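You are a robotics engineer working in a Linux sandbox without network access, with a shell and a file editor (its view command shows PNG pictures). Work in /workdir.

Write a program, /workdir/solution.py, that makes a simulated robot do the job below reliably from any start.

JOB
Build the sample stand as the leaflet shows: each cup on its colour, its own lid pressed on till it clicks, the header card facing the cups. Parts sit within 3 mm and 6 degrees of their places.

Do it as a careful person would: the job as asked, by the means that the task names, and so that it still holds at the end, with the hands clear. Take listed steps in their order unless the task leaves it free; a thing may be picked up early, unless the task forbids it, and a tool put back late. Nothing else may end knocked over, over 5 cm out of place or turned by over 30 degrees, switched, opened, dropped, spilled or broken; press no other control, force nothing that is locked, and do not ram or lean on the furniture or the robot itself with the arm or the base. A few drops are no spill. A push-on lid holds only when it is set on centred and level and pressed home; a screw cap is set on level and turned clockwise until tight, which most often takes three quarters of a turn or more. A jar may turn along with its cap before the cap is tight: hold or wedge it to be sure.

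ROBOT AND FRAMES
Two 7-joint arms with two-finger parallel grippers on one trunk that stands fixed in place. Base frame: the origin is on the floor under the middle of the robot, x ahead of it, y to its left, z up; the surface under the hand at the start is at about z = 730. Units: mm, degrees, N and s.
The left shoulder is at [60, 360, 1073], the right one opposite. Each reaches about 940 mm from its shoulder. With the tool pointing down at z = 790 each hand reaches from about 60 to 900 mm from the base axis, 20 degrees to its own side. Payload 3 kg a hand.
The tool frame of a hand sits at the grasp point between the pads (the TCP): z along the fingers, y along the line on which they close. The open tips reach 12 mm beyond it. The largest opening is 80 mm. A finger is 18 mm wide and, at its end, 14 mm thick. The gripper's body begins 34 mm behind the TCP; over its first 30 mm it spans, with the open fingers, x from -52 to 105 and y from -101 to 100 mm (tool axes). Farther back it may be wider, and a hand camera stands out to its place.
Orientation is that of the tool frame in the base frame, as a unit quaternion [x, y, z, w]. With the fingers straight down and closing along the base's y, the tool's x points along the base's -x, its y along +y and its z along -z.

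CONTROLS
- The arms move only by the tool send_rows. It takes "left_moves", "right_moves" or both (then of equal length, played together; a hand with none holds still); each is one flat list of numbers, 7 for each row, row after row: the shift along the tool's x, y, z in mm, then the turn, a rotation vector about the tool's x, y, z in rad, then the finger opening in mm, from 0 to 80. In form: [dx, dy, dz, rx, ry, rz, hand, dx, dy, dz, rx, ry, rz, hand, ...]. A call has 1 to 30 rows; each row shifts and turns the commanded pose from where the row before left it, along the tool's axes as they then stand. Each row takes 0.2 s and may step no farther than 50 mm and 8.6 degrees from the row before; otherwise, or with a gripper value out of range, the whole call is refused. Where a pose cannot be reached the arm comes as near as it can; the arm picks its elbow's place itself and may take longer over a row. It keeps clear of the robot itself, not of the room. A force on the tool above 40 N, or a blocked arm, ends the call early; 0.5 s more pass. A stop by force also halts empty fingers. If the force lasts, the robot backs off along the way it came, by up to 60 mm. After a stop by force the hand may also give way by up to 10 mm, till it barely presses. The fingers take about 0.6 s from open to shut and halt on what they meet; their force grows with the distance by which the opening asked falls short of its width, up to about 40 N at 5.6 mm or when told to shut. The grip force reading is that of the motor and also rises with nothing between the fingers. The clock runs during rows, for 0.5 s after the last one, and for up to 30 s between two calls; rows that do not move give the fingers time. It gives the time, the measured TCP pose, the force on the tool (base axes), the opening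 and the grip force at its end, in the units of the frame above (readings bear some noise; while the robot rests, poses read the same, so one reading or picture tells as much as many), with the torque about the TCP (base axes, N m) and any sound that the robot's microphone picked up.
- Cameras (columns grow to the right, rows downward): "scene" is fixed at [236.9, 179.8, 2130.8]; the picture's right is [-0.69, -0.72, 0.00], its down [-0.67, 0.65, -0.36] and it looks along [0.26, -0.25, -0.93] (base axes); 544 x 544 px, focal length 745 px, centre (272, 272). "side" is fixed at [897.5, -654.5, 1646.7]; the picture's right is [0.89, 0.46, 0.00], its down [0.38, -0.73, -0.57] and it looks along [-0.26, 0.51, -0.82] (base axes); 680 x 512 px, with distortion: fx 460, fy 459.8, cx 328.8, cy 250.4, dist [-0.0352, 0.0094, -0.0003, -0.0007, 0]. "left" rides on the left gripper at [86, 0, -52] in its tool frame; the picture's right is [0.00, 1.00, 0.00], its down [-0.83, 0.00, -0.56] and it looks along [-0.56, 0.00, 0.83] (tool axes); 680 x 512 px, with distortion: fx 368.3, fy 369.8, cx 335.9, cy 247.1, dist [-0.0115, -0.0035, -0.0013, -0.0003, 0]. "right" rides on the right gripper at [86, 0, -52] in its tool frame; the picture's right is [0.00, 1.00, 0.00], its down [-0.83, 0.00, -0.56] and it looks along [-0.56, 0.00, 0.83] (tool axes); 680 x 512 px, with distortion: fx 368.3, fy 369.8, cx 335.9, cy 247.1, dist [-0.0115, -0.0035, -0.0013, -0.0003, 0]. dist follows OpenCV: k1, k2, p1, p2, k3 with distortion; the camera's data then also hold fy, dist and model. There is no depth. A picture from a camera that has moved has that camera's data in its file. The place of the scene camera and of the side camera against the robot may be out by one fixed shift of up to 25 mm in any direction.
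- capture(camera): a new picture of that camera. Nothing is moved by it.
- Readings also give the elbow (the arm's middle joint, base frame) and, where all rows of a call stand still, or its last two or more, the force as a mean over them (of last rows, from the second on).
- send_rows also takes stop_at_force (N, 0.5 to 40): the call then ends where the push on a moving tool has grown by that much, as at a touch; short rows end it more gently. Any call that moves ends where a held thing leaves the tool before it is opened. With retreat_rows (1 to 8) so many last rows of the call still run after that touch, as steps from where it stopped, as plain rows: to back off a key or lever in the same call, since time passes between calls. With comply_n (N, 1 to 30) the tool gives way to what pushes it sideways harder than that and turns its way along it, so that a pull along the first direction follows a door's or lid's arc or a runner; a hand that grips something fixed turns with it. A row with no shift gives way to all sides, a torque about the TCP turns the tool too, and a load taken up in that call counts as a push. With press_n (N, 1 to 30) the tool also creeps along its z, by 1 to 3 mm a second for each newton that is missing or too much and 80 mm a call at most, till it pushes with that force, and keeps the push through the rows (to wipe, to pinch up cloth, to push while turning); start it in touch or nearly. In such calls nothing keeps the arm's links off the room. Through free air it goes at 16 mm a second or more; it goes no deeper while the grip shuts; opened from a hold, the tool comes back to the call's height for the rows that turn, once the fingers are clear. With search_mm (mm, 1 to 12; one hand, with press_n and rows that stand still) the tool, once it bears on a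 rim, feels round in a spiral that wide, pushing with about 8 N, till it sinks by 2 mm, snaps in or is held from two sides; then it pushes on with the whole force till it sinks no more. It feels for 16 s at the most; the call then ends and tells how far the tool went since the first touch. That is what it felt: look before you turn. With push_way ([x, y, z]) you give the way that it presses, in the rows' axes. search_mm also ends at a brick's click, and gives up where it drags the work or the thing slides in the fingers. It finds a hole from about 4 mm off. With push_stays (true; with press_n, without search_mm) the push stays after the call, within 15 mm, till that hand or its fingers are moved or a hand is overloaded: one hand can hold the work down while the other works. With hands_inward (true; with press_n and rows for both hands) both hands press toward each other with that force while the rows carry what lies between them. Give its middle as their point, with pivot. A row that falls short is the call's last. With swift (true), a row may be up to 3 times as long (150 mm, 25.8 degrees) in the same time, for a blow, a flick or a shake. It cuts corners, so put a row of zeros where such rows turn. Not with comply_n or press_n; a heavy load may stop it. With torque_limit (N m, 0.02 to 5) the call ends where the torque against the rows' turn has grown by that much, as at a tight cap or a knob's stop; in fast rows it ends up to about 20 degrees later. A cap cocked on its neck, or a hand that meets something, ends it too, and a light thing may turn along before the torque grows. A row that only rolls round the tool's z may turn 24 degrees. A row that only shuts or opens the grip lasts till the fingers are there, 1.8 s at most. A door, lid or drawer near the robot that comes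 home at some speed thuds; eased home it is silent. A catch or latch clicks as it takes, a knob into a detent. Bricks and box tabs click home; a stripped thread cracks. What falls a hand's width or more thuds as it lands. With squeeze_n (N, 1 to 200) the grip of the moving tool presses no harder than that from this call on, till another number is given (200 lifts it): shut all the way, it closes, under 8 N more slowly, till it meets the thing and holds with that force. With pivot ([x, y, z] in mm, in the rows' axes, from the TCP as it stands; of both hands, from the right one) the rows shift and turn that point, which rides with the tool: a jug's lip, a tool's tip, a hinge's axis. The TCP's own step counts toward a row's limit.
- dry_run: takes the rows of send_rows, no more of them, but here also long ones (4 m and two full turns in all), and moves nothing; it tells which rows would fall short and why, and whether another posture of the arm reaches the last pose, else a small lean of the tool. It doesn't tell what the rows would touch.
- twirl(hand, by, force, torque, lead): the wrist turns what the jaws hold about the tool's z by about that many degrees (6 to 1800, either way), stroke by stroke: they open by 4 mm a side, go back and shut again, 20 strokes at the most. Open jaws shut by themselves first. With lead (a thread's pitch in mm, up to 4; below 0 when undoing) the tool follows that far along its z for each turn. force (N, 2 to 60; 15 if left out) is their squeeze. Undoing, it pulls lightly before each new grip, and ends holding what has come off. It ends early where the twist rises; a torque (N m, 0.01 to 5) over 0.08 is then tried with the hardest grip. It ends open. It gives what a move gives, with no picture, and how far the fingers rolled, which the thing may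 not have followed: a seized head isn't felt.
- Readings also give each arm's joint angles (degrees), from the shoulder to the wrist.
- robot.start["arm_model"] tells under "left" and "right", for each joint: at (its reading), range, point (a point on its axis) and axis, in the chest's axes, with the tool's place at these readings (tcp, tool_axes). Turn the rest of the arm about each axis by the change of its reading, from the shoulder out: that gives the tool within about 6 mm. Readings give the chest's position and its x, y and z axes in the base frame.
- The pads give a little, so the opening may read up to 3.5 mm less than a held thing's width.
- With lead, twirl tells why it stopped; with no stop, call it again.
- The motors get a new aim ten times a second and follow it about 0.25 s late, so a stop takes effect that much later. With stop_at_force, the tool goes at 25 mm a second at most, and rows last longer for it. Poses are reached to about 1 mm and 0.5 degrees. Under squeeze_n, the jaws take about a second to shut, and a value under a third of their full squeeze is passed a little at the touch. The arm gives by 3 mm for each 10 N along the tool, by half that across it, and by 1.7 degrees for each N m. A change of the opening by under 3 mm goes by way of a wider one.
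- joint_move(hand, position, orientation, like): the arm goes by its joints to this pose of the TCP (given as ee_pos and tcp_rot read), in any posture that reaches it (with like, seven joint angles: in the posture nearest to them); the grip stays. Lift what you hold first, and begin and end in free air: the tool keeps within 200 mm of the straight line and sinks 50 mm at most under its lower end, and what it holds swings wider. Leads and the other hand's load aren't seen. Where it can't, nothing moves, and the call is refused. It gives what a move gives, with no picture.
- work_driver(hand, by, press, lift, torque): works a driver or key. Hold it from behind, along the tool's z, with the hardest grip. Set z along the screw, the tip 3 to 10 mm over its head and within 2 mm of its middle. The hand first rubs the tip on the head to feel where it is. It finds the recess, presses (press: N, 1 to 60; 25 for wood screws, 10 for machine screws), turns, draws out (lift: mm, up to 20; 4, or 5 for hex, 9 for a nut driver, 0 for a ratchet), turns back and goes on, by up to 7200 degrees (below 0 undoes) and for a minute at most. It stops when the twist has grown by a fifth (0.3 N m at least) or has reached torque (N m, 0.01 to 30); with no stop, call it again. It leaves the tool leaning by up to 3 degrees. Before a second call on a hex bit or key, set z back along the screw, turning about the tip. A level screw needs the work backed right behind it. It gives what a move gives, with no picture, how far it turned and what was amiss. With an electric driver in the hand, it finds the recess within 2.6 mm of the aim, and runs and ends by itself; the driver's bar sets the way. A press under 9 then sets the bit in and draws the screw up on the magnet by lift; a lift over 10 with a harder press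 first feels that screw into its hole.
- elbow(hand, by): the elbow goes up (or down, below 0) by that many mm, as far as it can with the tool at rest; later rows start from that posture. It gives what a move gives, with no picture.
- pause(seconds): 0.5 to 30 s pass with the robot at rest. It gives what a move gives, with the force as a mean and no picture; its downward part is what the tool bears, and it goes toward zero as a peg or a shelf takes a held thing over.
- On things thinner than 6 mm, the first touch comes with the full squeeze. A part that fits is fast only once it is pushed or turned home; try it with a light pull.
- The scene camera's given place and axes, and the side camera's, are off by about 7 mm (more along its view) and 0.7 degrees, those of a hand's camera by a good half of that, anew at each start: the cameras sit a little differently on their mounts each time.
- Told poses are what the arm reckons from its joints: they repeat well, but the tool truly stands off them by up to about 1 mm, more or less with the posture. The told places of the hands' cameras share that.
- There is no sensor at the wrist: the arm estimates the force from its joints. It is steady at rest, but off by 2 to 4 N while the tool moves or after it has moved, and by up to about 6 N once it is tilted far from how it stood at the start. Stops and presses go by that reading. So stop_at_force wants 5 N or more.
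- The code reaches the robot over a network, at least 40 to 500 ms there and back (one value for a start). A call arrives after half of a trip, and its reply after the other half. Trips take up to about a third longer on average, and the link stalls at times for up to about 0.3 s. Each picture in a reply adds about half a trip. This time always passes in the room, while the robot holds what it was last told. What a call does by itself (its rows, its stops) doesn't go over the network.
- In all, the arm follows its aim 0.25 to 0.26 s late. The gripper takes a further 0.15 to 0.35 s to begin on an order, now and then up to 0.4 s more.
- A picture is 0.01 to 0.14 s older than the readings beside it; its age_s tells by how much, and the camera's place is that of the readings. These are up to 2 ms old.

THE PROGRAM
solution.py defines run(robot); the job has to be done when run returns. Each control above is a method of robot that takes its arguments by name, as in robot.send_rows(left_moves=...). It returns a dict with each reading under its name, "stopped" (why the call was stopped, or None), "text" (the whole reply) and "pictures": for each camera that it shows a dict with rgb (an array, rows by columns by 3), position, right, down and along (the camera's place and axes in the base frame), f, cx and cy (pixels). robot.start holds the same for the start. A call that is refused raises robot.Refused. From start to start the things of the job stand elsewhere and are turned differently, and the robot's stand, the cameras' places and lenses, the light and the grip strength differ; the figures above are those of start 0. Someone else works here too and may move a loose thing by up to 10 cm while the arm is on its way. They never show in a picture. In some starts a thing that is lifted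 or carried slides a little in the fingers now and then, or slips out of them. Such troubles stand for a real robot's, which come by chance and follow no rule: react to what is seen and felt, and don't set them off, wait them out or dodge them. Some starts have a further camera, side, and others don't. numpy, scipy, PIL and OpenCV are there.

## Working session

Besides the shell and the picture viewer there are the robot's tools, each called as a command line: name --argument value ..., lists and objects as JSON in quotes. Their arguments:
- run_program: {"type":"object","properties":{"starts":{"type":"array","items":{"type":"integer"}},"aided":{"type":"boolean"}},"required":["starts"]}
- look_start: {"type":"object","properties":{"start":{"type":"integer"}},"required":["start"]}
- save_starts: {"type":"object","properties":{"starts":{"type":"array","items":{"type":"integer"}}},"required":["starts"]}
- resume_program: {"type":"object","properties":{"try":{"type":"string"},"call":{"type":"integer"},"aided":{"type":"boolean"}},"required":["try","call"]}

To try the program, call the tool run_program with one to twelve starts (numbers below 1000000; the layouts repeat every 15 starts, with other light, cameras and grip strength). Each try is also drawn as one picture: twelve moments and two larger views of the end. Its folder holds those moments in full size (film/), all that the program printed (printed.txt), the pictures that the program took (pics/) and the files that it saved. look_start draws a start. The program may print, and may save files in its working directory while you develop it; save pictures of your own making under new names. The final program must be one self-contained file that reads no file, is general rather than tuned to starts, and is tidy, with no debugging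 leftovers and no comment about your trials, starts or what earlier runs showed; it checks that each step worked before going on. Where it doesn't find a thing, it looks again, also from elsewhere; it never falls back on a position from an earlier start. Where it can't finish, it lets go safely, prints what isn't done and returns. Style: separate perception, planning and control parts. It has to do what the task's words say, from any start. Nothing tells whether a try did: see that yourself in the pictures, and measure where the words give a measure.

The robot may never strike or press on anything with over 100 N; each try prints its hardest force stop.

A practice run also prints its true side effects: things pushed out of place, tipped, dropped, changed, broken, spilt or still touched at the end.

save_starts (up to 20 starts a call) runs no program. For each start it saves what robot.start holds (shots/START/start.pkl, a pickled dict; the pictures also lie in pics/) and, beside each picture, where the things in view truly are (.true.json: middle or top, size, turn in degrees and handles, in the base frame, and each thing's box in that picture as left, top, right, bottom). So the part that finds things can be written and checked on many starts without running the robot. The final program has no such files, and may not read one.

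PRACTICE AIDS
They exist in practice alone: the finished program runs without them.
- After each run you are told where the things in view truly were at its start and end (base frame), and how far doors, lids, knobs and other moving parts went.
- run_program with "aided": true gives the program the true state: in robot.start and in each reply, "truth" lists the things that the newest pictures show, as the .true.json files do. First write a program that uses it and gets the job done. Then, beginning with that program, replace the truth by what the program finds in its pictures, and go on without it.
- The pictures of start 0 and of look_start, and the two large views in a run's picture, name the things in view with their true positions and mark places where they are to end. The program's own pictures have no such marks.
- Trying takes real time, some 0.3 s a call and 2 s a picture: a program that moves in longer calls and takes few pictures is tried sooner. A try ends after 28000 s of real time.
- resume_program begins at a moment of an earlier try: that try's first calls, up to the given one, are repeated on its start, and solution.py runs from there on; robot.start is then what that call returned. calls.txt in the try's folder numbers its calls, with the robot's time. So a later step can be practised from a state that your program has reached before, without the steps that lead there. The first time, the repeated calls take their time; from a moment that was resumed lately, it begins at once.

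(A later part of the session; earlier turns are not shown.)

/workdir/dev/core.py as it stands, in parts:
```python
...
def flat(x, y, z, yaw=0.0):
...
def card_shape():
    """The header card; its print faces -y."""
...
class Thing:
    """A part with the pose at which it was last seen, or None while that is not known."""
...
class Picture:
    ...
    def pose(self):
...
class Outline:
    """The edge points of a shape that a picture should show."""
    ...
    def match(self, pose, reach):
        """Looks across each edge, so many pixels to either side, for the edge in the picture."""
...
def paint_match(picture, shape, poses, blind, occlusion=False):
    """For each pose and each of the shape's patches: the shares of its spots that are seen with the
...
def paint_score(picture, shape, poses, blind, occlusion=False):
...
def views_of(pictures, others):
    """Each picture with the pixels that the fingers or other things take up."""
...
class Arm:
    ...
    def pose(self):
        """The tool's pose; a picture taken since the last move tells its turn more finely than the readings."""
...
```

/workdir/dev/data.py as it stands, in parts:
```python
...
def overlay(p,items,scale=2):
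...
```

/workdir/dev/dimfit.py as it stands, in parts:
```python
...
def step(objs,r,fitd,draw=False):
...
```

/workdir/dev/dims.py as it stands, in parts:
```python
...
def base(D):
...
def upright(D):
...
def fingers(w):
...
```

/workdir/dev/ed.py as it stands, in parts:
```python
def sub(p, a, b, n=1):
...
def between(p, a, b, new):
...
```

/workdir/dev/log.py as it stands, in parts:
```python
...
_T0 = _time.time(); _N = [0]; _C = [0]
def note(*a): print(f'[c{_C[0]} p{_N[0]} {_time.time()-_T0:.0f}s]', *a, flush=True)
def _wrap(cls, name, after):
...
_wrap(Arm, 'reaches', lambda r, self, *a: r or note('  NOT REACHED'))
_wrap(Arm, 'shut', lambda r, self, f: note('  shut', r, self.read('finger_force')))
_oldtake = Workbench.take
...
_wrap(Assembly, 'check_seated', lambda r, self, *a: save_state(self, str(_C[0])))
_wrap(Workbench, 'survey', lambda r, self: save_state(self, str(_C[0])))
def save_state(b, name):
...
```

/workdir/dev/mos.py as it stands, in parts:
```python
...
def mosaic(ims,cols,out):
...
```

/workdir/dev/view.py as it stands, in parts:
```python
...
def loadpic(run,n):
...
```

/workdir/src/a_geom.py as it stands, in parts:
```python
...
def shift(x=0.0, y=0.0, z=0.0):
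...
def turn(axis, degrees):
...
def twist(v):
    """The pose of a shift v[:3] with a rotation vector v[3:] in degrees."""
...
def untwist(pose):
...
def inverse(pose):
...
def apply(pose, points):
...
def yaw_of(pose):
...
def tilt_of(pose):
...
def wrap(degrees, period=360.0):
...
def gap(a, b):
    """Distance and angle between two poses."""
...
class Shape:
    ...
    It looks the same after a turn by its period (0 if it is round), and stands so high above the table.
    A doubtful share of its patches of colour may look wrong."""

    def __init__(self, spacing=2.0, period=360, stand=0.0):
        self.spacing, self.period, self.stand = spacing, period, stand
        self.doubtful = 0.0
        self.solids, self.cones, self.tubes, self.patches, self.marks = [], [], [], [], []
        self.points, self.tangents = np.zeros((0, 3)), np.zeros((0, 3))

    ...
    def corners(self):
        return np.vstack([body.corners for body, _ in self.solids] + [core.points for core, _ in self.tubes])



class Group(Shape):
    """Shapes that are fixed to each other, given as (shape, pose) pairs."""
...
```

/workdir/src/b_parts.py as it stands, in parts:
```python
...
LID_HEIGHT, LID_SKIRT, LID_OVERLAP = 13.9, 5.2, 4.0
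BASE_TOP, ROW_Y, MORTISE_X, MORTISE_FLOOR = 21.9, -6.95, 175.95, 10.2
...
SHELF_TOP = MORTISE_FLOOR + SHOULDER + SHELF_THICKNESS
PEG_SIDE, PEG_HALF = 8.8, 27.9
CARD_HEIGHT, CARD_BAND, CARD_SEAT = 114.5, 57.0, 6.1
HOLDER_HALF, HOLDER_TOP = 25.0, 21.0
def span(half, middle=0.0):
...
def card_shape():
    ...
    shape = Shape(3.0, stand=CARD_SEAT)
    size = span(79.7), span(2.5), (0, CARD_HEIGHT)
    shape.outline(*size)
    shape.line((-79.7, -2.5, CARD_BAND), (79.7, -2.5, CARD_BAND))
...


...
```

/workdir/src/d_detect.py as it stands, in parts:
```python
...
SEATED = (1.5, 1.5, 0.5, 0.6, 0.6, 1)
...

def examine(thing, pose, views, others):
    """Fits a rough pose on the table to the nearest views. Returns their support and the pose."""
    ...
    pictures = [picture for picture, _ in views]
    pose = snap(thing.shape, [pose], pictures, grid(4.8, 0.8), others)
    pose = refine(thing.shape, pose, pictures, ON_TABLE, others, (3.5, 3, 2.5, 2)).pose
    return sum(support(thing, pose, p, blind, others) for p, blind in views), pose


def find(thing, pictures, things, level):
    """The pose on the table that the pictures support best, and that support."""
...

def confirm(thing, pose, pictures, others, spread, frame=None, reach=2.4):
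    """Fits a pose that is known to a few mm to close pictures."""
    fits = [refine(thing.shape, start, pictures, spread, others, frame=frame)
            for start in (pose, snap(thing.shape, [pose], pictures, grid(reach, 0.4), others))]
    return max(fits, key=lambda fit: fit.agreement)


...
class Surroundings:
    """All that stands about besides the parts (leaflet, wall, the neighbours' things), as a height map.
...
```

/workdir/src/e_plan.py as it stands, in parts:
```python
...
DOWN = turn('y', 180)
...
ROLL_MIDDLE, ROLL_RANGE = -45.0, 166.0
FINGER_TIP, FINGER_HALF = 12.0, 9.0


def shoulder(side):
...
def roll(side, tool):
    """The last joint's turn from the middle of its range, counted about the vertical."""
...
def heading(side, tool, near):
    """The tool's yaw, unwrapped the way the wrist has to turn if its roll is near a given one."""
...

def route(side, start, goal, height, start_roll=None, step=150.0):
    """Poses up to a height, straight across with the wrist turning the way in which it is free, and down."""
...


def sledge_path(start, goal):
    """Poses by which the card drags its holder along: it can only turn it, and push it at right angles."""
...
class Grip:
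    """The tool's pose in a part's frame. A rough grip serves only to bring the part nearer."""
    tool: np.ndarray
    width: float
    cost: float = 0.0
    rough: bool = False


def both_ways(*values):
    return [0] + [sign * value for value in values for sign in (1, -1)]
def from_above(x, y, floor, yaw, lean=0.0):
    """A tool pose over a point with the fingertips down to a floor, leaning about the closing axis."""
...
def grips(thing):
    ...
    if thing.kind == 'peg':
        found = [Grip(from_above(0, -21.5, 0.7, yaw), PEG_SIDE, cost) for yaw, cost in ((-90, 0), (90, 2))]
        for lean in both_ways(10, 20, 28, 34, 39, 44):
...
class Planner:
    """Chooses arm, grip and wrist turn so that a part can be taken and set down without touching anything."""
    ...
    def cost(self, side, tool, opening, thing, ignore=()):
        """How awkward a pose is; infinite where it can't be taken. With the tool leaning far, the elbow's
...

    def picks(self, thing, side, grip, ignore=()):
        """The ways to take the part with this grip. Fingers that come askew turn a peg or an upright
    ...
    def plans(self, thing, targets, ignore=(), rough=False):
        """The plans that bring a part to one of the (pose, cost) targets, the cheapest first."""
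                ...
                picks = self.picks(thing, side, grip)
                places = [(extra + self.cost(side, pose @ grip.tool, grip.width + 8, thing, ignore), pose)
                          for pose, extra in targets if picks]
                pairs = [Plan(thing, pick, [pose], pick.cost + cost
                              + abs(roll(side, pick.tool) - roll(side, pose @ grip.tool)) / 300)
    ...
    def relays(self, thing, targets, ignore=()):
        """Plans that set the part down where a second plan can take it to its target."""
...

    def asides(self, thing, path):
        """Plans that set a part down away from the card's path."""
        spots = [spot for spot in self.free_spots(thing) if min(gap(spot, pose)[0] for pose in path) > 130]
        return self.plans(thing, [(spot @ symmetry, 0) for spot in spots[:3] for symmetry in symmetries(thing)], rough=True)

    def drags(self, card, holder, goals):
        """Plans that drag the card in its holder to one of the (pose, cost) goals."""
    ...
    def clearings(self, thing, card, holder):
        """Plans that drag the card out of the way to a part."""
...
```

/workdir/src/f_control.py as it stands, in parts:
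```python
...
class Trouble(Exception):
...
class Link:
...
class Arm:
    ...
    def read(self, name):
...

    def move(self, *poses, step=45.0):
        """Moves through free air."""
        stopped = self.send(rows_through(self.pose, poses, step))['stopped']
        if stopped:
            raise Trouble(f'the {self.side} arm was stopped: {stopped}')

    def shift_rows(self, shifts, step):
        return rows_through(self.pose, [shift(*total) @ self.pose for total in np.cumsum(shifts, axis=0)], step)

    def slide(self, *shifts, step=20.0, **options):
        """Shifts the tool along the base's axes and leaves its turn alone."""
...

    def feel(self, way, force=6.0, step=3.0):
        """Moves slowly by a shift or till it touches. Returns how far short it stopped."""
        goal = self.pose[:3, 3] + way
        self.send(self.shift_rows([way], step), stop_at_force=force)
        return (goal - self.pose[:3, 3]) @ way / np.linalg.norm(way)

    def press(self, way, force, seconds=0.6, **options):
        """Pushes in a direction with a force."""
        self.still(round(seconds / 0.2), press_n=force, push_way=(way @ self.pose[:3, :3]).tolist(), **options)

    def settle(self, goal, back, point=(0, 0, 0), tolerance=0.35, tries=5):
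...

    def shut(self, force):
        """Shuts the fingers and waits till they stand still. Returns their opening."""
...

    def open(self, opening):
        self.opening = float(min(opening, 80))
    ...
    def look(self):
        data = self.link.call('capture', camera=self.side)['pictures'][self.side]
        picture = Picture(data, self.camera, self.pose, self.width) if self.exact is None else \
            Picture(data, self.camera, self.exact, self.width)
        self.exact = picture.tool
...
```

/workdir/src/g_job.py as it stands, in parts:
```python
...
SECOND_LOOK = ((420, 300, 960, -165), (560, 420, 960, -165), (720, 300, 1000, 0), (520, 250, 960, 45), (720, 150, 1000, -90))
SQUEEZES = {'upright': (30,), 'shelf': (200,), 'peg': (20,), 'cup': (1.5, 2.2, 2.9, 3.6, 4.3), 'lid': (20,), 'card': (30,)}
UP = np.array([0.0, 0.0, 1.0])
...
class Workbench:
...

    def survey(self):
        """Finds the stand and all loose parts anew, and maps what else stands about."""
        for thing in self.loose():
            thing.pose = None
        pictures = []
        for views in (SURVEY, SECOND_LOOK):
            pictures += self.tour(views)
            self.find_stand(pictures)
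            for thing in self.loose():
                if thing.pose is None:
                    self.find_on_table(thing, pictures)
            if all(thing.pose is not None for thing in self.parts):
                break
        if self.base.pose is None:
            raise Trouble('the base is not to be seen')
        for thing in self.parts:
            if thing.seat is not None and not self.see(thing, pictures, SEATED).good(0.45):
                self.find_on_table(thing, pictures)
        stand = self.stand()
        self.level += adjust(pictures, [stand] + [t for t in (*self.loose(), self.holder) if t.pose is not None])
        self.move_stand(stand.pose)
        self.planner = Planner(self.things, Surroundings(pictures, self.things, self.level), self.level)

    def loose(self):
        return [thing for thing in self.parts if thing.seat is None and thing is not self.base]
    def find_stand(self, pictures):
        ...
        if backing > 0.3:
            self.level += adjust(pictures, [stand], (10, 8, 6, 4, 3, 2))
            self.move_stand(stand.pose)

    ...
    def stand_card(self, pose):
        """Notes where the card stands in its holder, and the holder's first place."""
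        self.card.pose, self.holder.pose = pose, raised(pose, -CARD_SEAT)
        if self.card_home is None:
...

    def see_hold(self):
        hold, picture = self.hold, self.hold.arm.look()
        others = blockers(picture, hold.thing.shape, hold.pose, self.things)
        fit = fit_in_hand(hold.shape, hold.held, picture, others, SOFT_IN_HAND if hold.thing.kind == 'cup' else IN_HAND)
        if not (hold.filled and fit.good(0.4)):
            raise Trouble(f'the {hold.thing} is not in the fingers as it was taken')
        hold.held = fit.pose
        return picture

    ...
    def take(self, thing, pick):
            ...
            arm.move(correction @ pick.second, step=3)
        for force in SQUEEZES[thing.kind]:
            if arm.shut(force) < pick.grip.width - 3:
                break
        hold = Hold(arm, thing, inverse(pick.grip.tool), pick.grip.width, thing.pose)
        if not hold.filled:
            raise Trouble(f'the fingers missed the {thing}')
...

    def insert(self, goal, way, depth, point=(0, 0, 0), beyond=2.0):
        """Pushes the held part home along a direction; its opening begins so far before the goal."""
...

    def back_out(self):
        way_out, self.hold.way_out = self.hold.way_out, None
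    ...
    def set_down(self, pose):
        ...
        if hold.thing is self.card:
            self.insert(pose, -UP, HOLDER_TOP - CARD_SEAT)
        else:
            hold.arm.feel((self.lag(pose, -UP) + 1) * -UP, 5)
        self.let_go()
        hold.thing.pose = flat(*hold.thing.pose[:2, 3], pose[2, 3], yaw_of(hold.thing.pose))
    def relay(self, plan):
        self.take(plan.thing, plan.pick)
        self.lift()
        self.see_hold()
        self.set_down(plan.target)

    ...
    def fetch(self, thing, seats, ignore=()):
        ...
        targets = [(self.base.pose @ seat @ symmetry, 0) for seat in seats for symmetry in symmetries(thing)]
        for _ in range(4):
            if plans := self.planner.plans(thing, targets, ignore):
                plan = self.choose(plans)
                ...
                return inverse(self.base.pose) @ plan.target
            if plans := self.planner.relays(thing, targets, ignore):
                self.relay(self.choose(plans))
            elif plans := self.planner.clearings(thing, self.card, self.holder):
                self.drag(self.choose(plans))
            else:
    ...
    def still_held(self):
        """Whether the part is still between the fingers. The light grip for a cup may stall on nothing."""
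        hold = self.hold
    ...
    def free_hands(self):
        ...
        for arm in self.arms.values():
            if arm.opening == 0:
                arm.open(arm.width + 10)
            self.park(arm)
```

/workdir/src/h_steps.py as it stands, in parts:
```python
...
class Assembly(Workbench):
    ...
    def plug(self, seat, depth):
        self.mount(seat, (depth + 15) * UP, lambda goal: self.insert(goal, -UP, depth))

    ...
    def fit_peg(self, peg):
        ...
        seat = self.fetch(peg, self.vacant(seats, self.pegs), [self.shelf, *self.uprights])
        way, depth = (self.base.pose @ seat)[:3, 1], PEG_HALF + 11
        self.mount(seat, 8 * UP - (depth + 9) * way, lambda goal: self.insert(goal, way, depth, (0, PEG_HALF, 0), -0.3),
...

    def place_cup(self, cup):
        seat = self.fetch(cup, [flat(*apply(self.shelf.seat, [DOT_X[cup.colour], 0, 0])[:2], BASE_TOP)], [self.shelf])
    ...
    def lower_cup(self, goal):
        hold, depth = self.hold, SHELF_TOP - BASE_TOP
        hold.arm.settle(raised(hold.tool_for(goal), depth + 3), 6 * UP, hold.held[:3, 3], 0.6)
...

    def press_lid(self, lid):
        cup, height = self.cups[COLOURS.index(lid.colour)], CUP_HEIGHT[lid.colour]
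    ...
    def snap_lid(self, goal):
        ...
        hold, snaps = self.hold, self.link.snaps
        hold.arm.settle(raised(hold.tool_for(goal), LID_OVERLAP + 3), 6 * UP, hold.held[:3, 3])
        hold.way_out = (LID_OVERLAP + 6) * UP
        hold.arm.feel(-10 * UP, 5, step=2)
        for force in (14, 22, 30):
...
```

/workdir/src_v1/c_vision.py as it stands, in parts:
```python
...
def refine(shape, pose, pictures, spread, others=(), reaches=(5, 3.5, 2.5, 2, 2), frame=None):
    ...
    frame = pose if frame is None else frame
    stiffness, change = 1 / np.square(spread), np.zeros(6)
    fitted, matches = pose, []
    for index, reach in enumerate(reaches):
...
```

View /tmp/v.png

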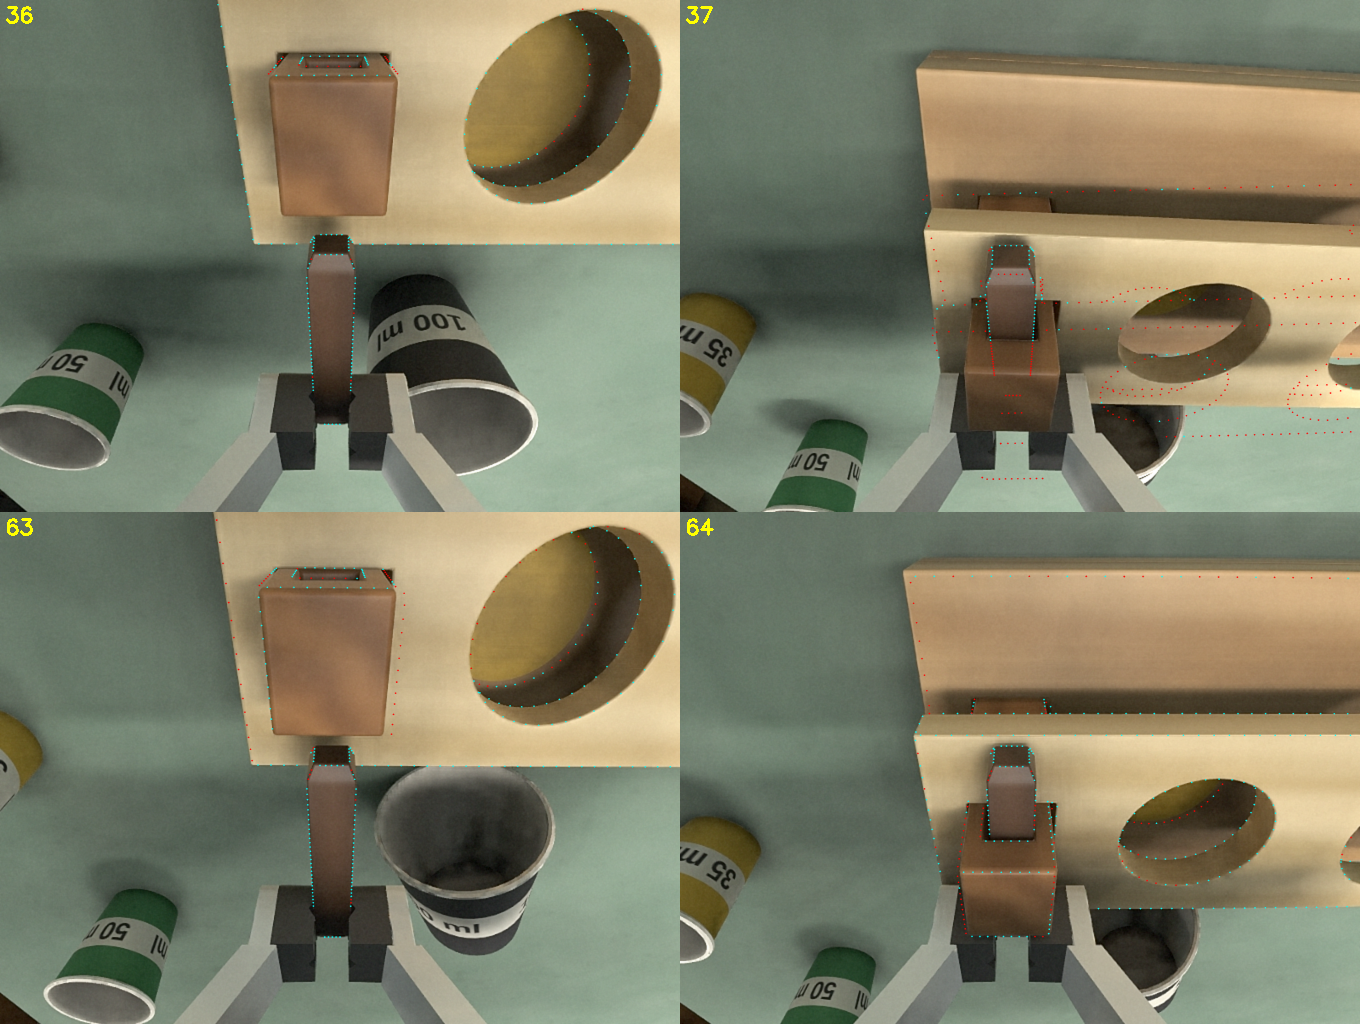

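```bash
cd /workdir/dev; cat > t17.py <<'EOF'
from view import *
run='023_start7'
pics=[loadpic(run,n) for n in range(37,61)]
card=Thing('card',card_shape()); pose=flat(674.5,-113,735.5,-139.4)
good=[]
for n,p in zip(range(37,61),pics):
    blind=views_of([p],[])[0][1]
    r,w=paint_match(p,card.shape,[pose],blind,True)
    o=Outline(p,card.shape,pose)
    if len(o)>20: print(n,r[0],w[0],round(o.match(pose,2.5).hit.mean(),2),len(o),round(paint_score(p,card.shape,[pose],blind,True)[0],2),round(np.linalg.norm(p.eye-pose[:3,3]))); good.append(p)
mosaic([cv2.resize(overlay(p,[(card.shape,pose)],2),None,fx=.33,fy=.33,interpolation=cv2.INTER_AREA) for p in good[:9]],3,'/tmp/v.png')
EOF
python3 t17.py
```

```text
38 [0.71 0.86 0.5  1.  ] [0. 0. 0. 0.] 0.41 232 0.77 530
39 [0.5  0.71 0.5  1.  ] [0. 0. 0. 0.] 0.29 169 0.68 404
41 [0.43 0.29 0.5  0.  ] [0.21 0.   0.   0.  ] 0.66 184 0.25 736
42 [0.29 0.5  0.17 0.  ] [0. 0. 0. 0.] 0.83 63 0.24 583
43 [0.  0.5 0.  1. ] [0. 0. 0. 0.] 0.23 95 0.38 431
44 [0.  0.  1.  0.9] [0.  0.  0.  0.1] 0.51 213 0.45 563
45 [0.86 1.   1.   0.9 ] [0.14 0.   0.   0.1 ] 0.65 332 0.88 480
46 [0.  0.  1.  0.7] [0.  0.  0.  0.3] 0.38 332 0.35 337
47 [0. 0. 0. 0.] [0. 0. 0. 0.] 0.29 79 0.0 444
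48 [0.   0.   0.67 0.  ] [0. 0. 0. 0.] 0.52 194 0.17 557
49 [0. 0. 1. 0.] [0. 0. 0. 0.] 0.36 152 0.25 405
50 [0. 0. 1. 0.] [0. 0. 0. 0.] 0.48 239 0.25 315
55 [0.36 0.71 0.5  0.7 ] [0.21 0.   0.   0.3 ] 0.17 224 0.44 475
58 [0. 0. 0. 0.] [0. 0. 0. 0.] 0.15 72 0.0 372
59 [0.  0.  0.5 1. ] [0. 0. 0. 0.] 0.43 191 0.38 361
60 [0. 0. 1. 0.] [0. 0. 0. 0.] 0.59 239 0.25 344
```

View /tmp/v.png

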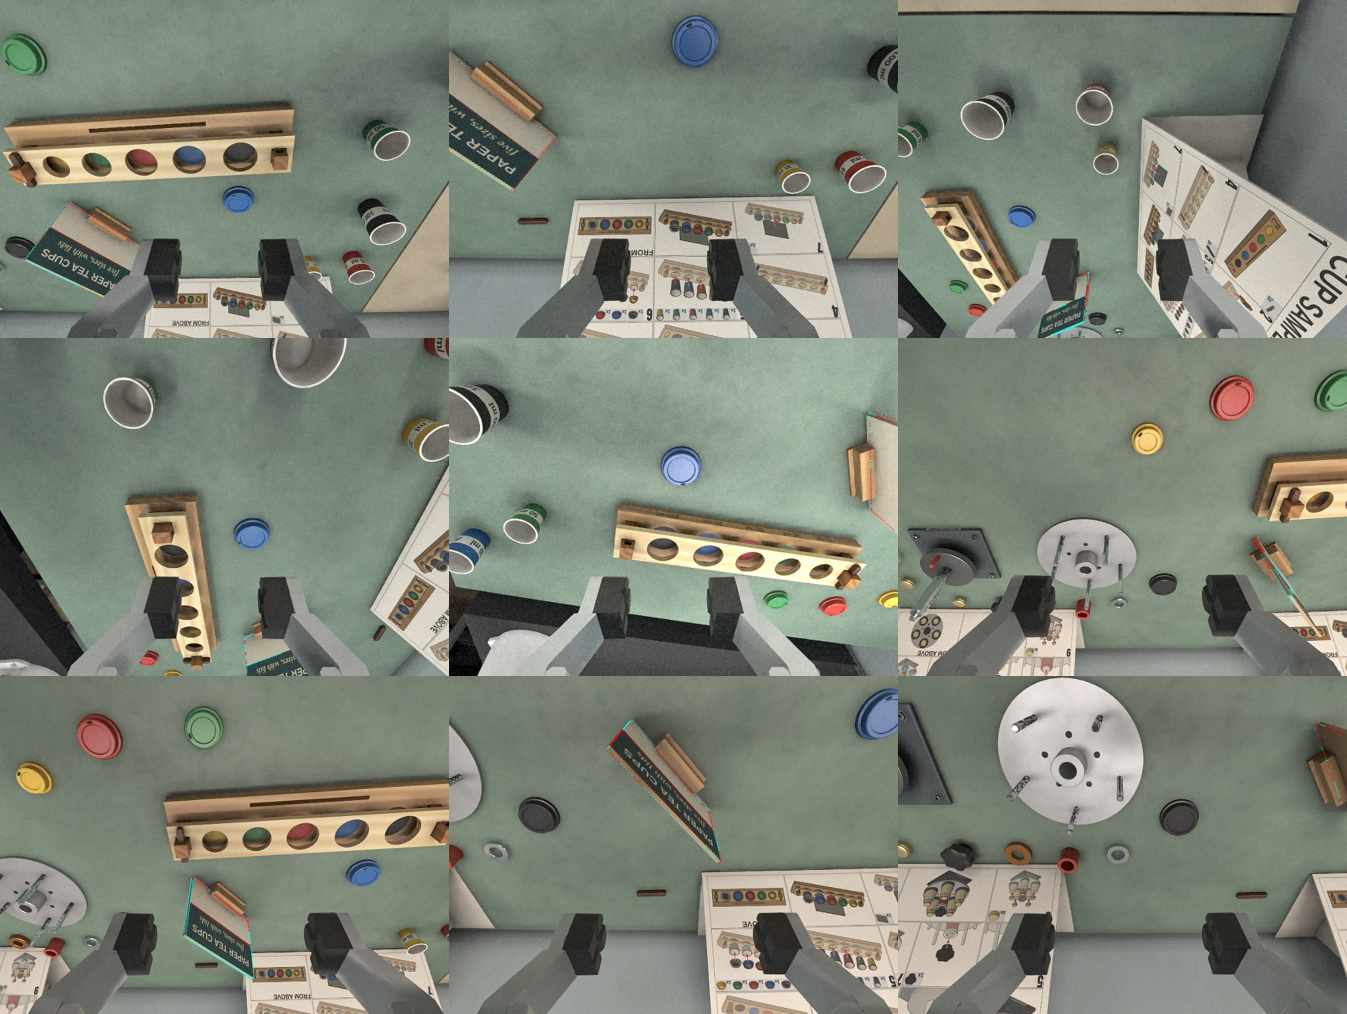

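```bash
cd /workdir; cp -r src src_v2; cd dev; python3 - <<'EOF'
from ed import *
# --- shapes: slack
sub('src/a_geom.py', '''    A doubtful share of its patches of colour may look wrong."""''', '''    A doubtful share of its patches of colour may look wrong, and it may lean by its slack about its x."""''')
sub('src/a_geom.py', "        self.doubtful = 0.0\n", "        self.doubtful, self.slack = 0.0, 0.0\n")
sub('src/a_geom.py', "for core, _ in self.tubes])\n\n\n\nclass Group", "for core, _ in self.tubes])\n\n\nclass Group")
sub('src/b_parts.py', "    size = span(79.7), span(2.5), (0, CARD_HEIGHT)\n", "    shape.slack = 2.0\n    size = span(79.7), span(2.5), (0, CARD_HEIGHT)\n")
sub('src/c_vision.py', "    stiffness, change = 1 / np.square(spread), np.zeros(6)\n", "    stiffness, change = 1 / np.square(np.hypot(spread, [0, 0, 0, shape.slack, 0, 0])), np.zeros(6)\n")
sub('src/d_detect.py', '''    pose = snap(thing.shape, [pose], pictures, grid(4.8, 0.8), others)
''', '''    pose = snap(thing.shape, leans(thing.shape, pose), pictures, grid(4.8, 0.8), others)
''')
sub('src/d_detect.py', '''def examine(''', '''def leans(shape, pose):
    return [pose @ turn('x', angle) for angle in np.arange(-4, 5) * shape.slack / 2] if shape.slack else [pose]


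def examine(''')
sub('src/d_detect.py', "snap(thing.shape, [pose], pictures, grid(reach, 0.4), others))]", "snap(thing.shape, leans(thing.shape, pose), pictures, grid(2.4, 0.4), others))]")
sub('src/d_detect.py', "def confirm(thing, pose, pictures, others, spread, frame=None, reach=2.4):", "def confirm(thing, pose, pictures, others, spread):")
sub('src/d_detect.py', "pictures, spread, others, frame=frame)\n", "pictures, spread, others)\n")

# --- route
between('src/e_plan.py', 'def route(', 'def sledge_path', '''def lean_and_yaw(tool):
    """The smallest turn (a rotation vector) from straight down to the tool's axis, and the yaw that remains."""
    axis = np.cross(tool[:3, 2], [0, 0, 1])
    lean = axis / max(np.linalg.norm(axis), 1e-9) * (180 - tilt_of(tool))
    return lean, yaw_of(twist([0, 0, 0, *-lean]) @ tool @ DOWN)


def route(side, start, goal, height, start_roll=None, step=120.0):
    """Poses up to a height, straight across with the wrist turning the way in which it is free, and down."""
    up, over = (shift(z=max(0.0, height - pose[2, 3])) @ pose for pose in (start, goal))
    start_roll = roll(side, start) if start_roll is None else start_roll
    winding = heading(side, over, roll(side, goal)) - heading(side, up, start_roll)
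    (first_lean, first_yaw), (last_lean, last_yaw) = lean_and_yaw(start), lean_and_yaw(goal)
    yaw = winding + wrap(last_yaw - first_yaw - winding)
    count = int(max(abs(yaw) * 3, gap(up, over)[0]) / step) + 2
    steps = np.linspace([*up[:3, 3], *first_lean, first_yaw], [*over[:3, 3], *last_lean, first_yaw + yaw], count)
    return [twist(step[:6]) @ turn('z', step[6]) @ DOWN for step in steps] + [goal]


''')
sub('src/e_plan.py', '''    """The tool's pose in a part's frame. A rough grip serves only to bring the part nearer."""
    tool: np.ndarray
    width: float
    cost: float = 0.0
    rough: bool = False
''', '''    """The tool's pose in a part's frame. A rough grip serves only to bring the part nearer.
    With a run-up, the part goes into its place along its y from so far away."""
    tool: np.ndarray
    width: float
    cost: float = 0.0
    rough: bool = False
    run_up: float = 0.0
''')
sub('src/e_plan.py', "found = [Grip(from_above(0, -21.5, 0.7, yaw), PEG_SIDE, cost) for yaw, cost in ((-90, 0), (90, 2))]",
    "found = [Grip(from_above(0, -21.5, 0.7, yaw), PEG_SIDE, cost, run_up=PEG_RUN_UP) for yaw, cost in ((-90, 0), (90, 2))]")
sub('src/e_plan.py', "FINGER_TIP, FINGER_HALF = 12.0, 9.0\n", "FINGER_TIP, FINGER_HALF = 12.0, 9.0\nPEG_RUN_UP = PEG_HALF + 20\n")
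sub('src/e_plan.py', '''                places = [(extra + self.cost(side, pose @ grip.tool, grip.width + 8, thing, ignore), pose)
                          for pose, extra in targets if picks]
''', '''                places = [(extra + self.placing_cost(side, pose, grip, thing, ignore), pose)
                          for pose, extra in targets if picks]
''')
sub('src/e_plan.py', '''    def picks(self, thing''', '''    def placing_cost(self, side, pose, grip, thing, ignore):
        return max(self.cost(side, pose @ shift(y=-back) @ grip.tool, grip.width + 8, thing, ignore)
                   for back in {0, grip.run_up / 2, grip.run_up})

    def picks(self, thing''')
sub('src/e_plan.py', '''    def asides(self, thing, path):
        """Plans that set a part down away from the card's path."""
''', '''    def asides(self, thing, path):
        """Plans that set a part down away from a path."""
''')
sub('src/e_plan.py', '''    def drags(self''', '''    def unblockings(self, thing, targets, ignore, loose):
        """Plans that set aside a loose part which keeps the hands from this one or from its targets."""
        places = [thing.pose, *(pose for pose, _ in targets[:4])]
        for other in sorted(loose, key=lambda other: min(gap(other.pose, pose)[0] for pose in places))[:4]:
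            here, other.pose = other.pose, None
            helps = self.plans(thing, targets, ignore) or self.relays(thing, targets, ignore)
            other.pose = here
            if helps and (found := self.asides(other, places)):
                return found
        return []

    def drags(self''')

# --- control
between('src/f_control.py', "    def move(self, *poses", "    def shift_rows", '''    def move(self, *poses, step=45.0):
        """Moves through free air."""
        stopped = self.send(rows_through(self.pose, poses, step))['stopped']
        if stopped:
            raise Trouble(f'the {self.side} arm was stopped: {stopped}')
        distance, angle = gap(self.pose, poses[-1])
        if distance > 8 or angle > 4:
            raise Trouble(f'the {self.side} arm falls short of its goal')

''')
between('src/f_control.py', "    def feel(self", "    def press", '''    def feel(self, way, force=6.0, step=3.0):
        """Moves slowly by a shift or till it touches, and eases a push. Returns how far short it stopped."""
        goal, before, along = self.pose[:3, 3] + way, self.force, way / np.linalg.norm(way)
        self.send(self.shift_rows([way], step), stop_at_force=force)
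        short = (goal - self.pose[:3, 3]) @ along
        if (before - self.force) @ along > 6:
            self.slide(-1.5 * along)
        return short

''')
between('src/f_control.py', "    def shut(self", "    def open", '''    def shut(self, force, opening=0.0):
        """Shuts the fingers with a force, but no farther than to an opening. A light grip needs time to settle."""
        self.opening = opening
        self.still(2 if force > 8 else 1, squeeze_n=force)
        for _ in range(0 if force > 8 else 6):
            before = self.width
            self.link.call('pause', seconds=1.0)
            if abs(before - self.width) < 0.4:
                break

''')
sub('src/f_control.py', '''        picture = Picture(data, self.camera, self.pose, self.width) if self.exact is None else \\
            Picture(data, self.camera, self.exact, self.width)
''', '''        picture = Picture(data, self.camera, self.pose, self.width)
''')

# --- job
sub('src/g_job.py', "SQUEEZES = {'upright': (30,), 'shelf': (200,), 'peg': (20,), 'cup': (1.5, 2.2, 2.9, 3.6, 4.3), 'lid': (20,), 'card': (30,)}",
    "SQUEEZES = {'upright': 30, 'shelf': 200, 'peg': 20, 'cup': 1, 'lid': 20, 'card': 30}\nCUP_DENT = 5.0")
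sub('src/g_job.py', '''        for force in SQUEEZES[thing.kind]:
            if arm.shut(force) < pick.grip.width - 3:
                break
        hold = Hold(arm, thing, inverse(pick.grip.tool), pick.grip.width, thing.pose)
''', '''        arm.shut(SQUEEZES[thing.kind], pick.grip.width - CUP_DENT if thing.kind == 'cup' else 0.0)
        held = inverse(pick.grip.tool)
        hold = Hold(arm, thing, held, pick.grip.width, thing.pose if thing is self.card else arm.pose @ held)
''')
between('src/g_job.py', "    def survey(self)", "    def loose", '''    def survey(self):
        """Finds the stand and all loose parts anew, and maps what else stands about."""
        for thing in self.loose():
            thing.pose = None
        pictures = []
        for views in (SURVEY, SECOND_LOOK):
            pictures += self.tour(views)
            self.find_stand(pictures)
            for thing in self.loose():
                if thing.pose is None:
                    self.find_on_table(thing, pictures)
            if all(thing.pose is not None for thing in self.parts):
                break
        if self.base.pose is None:
            raise Trouble('the base is not to be seen')
        for thing in self.parts:
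            if thing.seat is not None and not self.see(thing, pictures, SEATED).good(0.45):
                self.find_on_table(thing, pictures)
        if self.planner is None:
            self.level += adjust(pictures, [thing for thing in self.things if thing.pose is not None])
        self.planner = Planner(self.things, Surroundings(pictures, self.things, self.level), self.level)

''')
sub('src/g_job.py', '''            self.level += adjust(pictures, [stand], (10, 8, 6, 4, 3, 2))
            self.move_stand''', '''            if self.planner is None:
                self.level += adjust(pictures, [stand], (10, 8, 6, 4, 3, 2))
            self.move_stand''')
sub('src/g_job.py', "self.card.pose, self.holder.pose = pose, raised(pose, -CARD_SEAT)", "self.card.pose, self.holder.pose = pose, flat(*pose[:2, 3], self.level, yaw_of(pose))")
sub('src/g_job.py', '''    def see_hold(self):
        hold, picture = self.hold, self.hold.arm.look()
''', '''    def see_hold(self, roughly=False):
        """Measures how the part sits in the fingers. Where that need not be known, their opening is proof enough."""
        hold, picture = self.hold, self.hold.arm.look()
''')
sub('src/g_job.py', '''        if not (hold.filled and fit.good(0.4)):
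            raise Trouble(f'the {hold.thing} is not in the fingers as it was taken')
        hold.held = fit.pose
''', '''        if not hold.filled or not (fit.good(0.4) or roughly):
            raise Trouble(f'the {hold.thing} is not in the fingers as it was taken')
        if fit.good(0.4):
            hold.held = fit.pose
''')
sub('src/g_job.py', '''        self.lift()
        self.see_hold()
        self.set_down''', '''        self.lift()
        self.see_hold(plan.thing.kind == 'peg')
        self.set_down''')
between('src/g_job.py', "    def insert(self", "    def back_out", '''    def line_up(self, goal, way, depth, point=(0, 0, 0), tolerance=0.35):
        """Brings a point of the held part in front of an opening that begins so far before the goal."""
        hold = self.hold
        hold.arm.settle(shift(*-(depth + 3) * way) @ hold.tool_for(goal), -6 * way, apply(hold.held, point), tolerance)
        hold.way_out = -(depth + 6) * way

    def plug_in(self, goal, depth):
        """Pushes the held part down into an opening, and feels round for it where it bears on the rim."""
        self.line_up(goal, -UP, depth)
        if self.hold.arm.feel((self.lag(goal, -UP) + 2) * -UP) > 3.5:
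            for _ in range(2):
                if self.lag(goal, -UP) > 1.5:
                    self.hold.arm.press(-UP, 9, search_mm=3)

''')
sub('src/g_job.py', '''            self.insert(pose, -UP, HOLDER_TOP - CARD_SEAT)
        else:
            hold.arm.feel((self.lag(pose, -UP) + 1) * -UP, 5)
''', '''            self.plug_in(pose, HOLDER_TOP - CARD_SEAT)
        else:
            hold.arm.feel((self.lag(pose, -UP) - 0.5) * -UP, 5)
''')
sub('src/g_job.py', '''            if plans := self.planner.relays(thing, targets, ignore):
                self.relay(self.choose(plans))
            elif plans := self.planner.clearings(thing, self.card, self.holder):
''', '''            movable = [t for t in self.loose() if t.pose is not None and t not in (thing, self.card, self.shelf)]
            if plans := (self.planner.relays(thing, targets, ignore)
                         or self.planner.unblockings(thing, targets, ignore, movable)):
                self.relay(self.choose(plans))
            elif self.card.pose is not None and (plans := self.planner.clearings(thing, self.card, self.holder)):
''')
sub('src/g_job.py', "for _ in range(4):\n            if plans := self.planner.plans", "for _ in range(5):\n            if plans := self.planner.plans")
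sub('src/g_job.py', '''The light grip for a cup may stall on nothing."""''', '''The grip for a cup stays open without it."""''')
sub('src/g_job.py', '''            if arm.opening == 0:
                arm.open(arm.width + 10)
''', '''            arm.open(max(arm.opening, arm.width + 10))
''')
sub('src/h_steps.py', "lambda goal: self.insert(goal, -UP, depth))", "lambda goal: self.plug_in(goal, depth))")
between('src/h_steps.py', "        way, depth = (self.base", "    def place_cup", '''        upright = min(self.uprights, key=lambda upright: gap(upright.seat, seat)[0])
        self.mount(seat, 8 * UP - PEG_RUN_UP * (self.base.pose @ seat)[:3, 1], self.push_peg, upright)

    def push_peg(self, goal):
        """Nothing stops a peg at its place, and the stand slides easily, so it goes by distance alone."""
        way = goal[:3, 1]
        self.line_up(goal, way, PEG_HALF + 11, (0, PEG_HALF, 0))
        for _ in range(3):
            if self.lag(goal, way) > 1:
                self.hold.arm.feel((self.lag(goal, way) + 0.4) * way)

''')
between('src/h_steps.py', "        hold, depth = self.hold, SHELF_TOP", "    def press_lid", '''        self.line_up(goal, -UP, SHELF_TOP - BASE_TOP, tolerance=0.6)
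        self.hold.arm.feel(self.lag(goal, -UP) * -UP)

''')
sub('src/h_steps.py', '''        hold.arm.settle(raised(hold.tool_for(goal), LID_OVERLAP + 3), 6 * UP, hold.held[:3, 3])
        hold.way_out = (LID_OVERLAP + 6) * UP
''', '''        self.line_up(goal, -UP, LID_OVERLAP)
''')
sub('dev/log.py', "def note(*a): print(f'[c{_C[0]} p{_N[0]} {_time.time()-_T0:.0f}s]', *a, flush=True)", "import builtins as _bi\n_LOG = open('log.txt', 'w')\ndef note(*a): _bi.print(f'[c{_C[0]} p{_N[0]} {_time.time()-_T0:.0f}s]', *a, flush=True, file=_LOG)\ndef print(*a): note(*a); _bi.print(f'[c{_C[0]}]', str(a[0])[:90])")
sub('dev/log.py', "lambda r, self, f: note('  shut', r,", "lambda r, self, *f: note('  shut', self.width,")
sub('dev/log.py', "_wrap(Workbench, 'survey'", "_wrap(Workbench, 'lift', lambda r, self: note('  lifted', self.hold.thing, self.hold.arm.width, self.hold.arm.read('finger_force')))\n_wrap(Workbench, 'survey'")
EOF
cd ..; dev/build.sh dev/log.py; cd dev; cat t6.py | head -40; cat >> t17.py <<'EOF'
r=find(card,pics,[],729.5); print(r[0],untwist(r[1]))
EOF
python3 t17.py | tail -1
```

```text
from data import *
import time,sys
def seats(th,k):
    if th.kind=='upright': return flat(MORTISE_X*(1 if k%2 else -1),ROW_Y,MORTISE_FLOOR)
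    if th.kind=='shelf': return flat(0,ROW_Y,MORTISE_FLOOR+SHOULDER)
    if th.kind=='peg': return flat(MORTISE_X*(1 if k%2 else -1),ROW_Y,MORTISE_FLOOR+CROSS_HOLE_Z-4.4)
    if th.kind=='cup': return flat(DOT_X[th.colour],ROW_Y,BASE_TOP)
    if th.kind=='lid': return flat(DOT_X[th.colour],ROW_Y,BASE_TOP+CUP_HEIGHT[th.colour]-4)
    return flat(0,SLOT_Y,SLOT_FLOOR)
for s in eval(sys.argv[1]):
    cams,pics,things,level=solved(s); holder=Thing('holder',holder_shape(),pose=shift(z=-CARD_SEAT)@things[2].pose); things.append(holder); card=things[2]; home=card.pose; S=Surroundings(pics,things,level); P=Planner(things,S,level); base=things[0]; print('\n==',s,end=' ')
    for k in [8,9,1,15,16,3,4,5,6,7,10,11,12,13,14,2]:
        if k==2 and card.pose is not home:
            dr=P.drags(card,holder,[(home,0)]); print('HOME',len(dr),dr and dr[0].cost,end=' '); card.pose=home; holder.pose=shift(z=-CARD_SEAT)@home
        th=things[k]; t=time.time(); seat=base.pose@seats(th,k); T=[(seat@y,0) for y in symmetries(th)]
        ign=[things[1],things[8],things[9]] if th.kind=='peg' else [things[1]] if th.kind=='cup' else [things[k-7]] if th.kind=='lid' else []
        pl=P.plans(th,T,ign); tag=''
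        if not pl: pl=P.relays(th,T,ign); tag='RELAY'
        if not pl:
            dr=P.clearings(th,card,holder)
            if dr:
                d=dr[0]; print('DRAG',untwist(inverse(card.pose)@d.target)[[0,1,5]].round(),len(d.path),[str(o) for o in d.obstacles],f'c{d.cost:.1f}',d.pick.grip.tool[0,3],f'{time.time()-t:.0f}s',end=' ')
                for o in d.obstacles:
                    a=P.asides(o,[card.pose,*d.path]); o.pose=a[0].target; print('aside',o.pose[:2,3],end=' ')
                card.pose=d.target; holder.pose=shift(z=-CARD_SEAT)@card.pose
                pl=P.plans(th,T,ign) or P.relays(th,T,ign)
        if pl: p=pl[0]; print(th.colour[:3]+th.kind[:3],tag,p.pick.side[0],f'c{p.cost:.1f}','TIP' if p.pick.second is not None else '',f'lean{180-tilt_of(p.pick.tool):.0f}' if tilt_of(p.pick.tool)<179 else '',f'{time.time()-t:.0f}s' if time.time()-t>2 else '',end='| ')
        else: print(th,'NONE',f'{time.time()-t:.0f}s',end='| ')
        th.pose=seat; th.seat=seat; sys.stdout.flush()
0.9559210526315789 [ 671.65 -110.69  735.62   -0.96    2.55 -139.49]
```

```bash
cd /workdir; ls; ls src dev runs | head -100; wc -l src/*.py solution.py
```

```text
__pycache__
dev
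pics
runs
shots
solution.py
src
src_v1
src_v2
start0
dev:
S0.pkl
S1.pkl
S10.pkl
S11.pkl
S14.pkl
S2.pkl
S3.pkl
S4.pkl
S6.pkl
S7.pkl
U11.pkl
U4.pkl
U6.pkl
U7.pkl
X8.pkl
a.png
b.png
b.py
blob.py
build.sh
c.png
colstat.py
core.py
d.png
data.py
dimfit.py
dims.py
e1.py
e2.py
ed.py
ik.py
lib0.py
log.py
m0.png
m1.png
mos.py
o1.txt
o2.txt
ov
rect.py
t1.py
t10.py
t11.py
t12.py
t13.py
t14.py
t15.py
t16.py
t17.py
t2.py
t3.py
t4.py
t5.py
t6.py
t6s.py
t7.py
t8.py
t9.py
tr.py
view.py
x1.py
x2.py
x2b.py
x3.py
x4.py
x5.py

runs:
002_start8
003_start8
004_start8
005_start8
006_start0
006_start1
006_start10
006_start11
006_start14
006_start2
006_start3
006_start4
006_start6
006_start7
007_start3
007_start6
007_start8
008_start8
009_start8
010_start8
011_start8
012_start8
013_start8
014_start8
015_start8
016_start8
017_start8
018_start8
019_start8
020_start8
021_start8
   264 src/a_geom.py
   204 src/b_parts.py
   343 src/c_vision.py
   215 src/d_detect.py
   367 src/e_plan.py
   153 src/f_control.py
   342 src/g_job.py
   145 src/h_steps.py
  2099 solution.py
  4132 total
```

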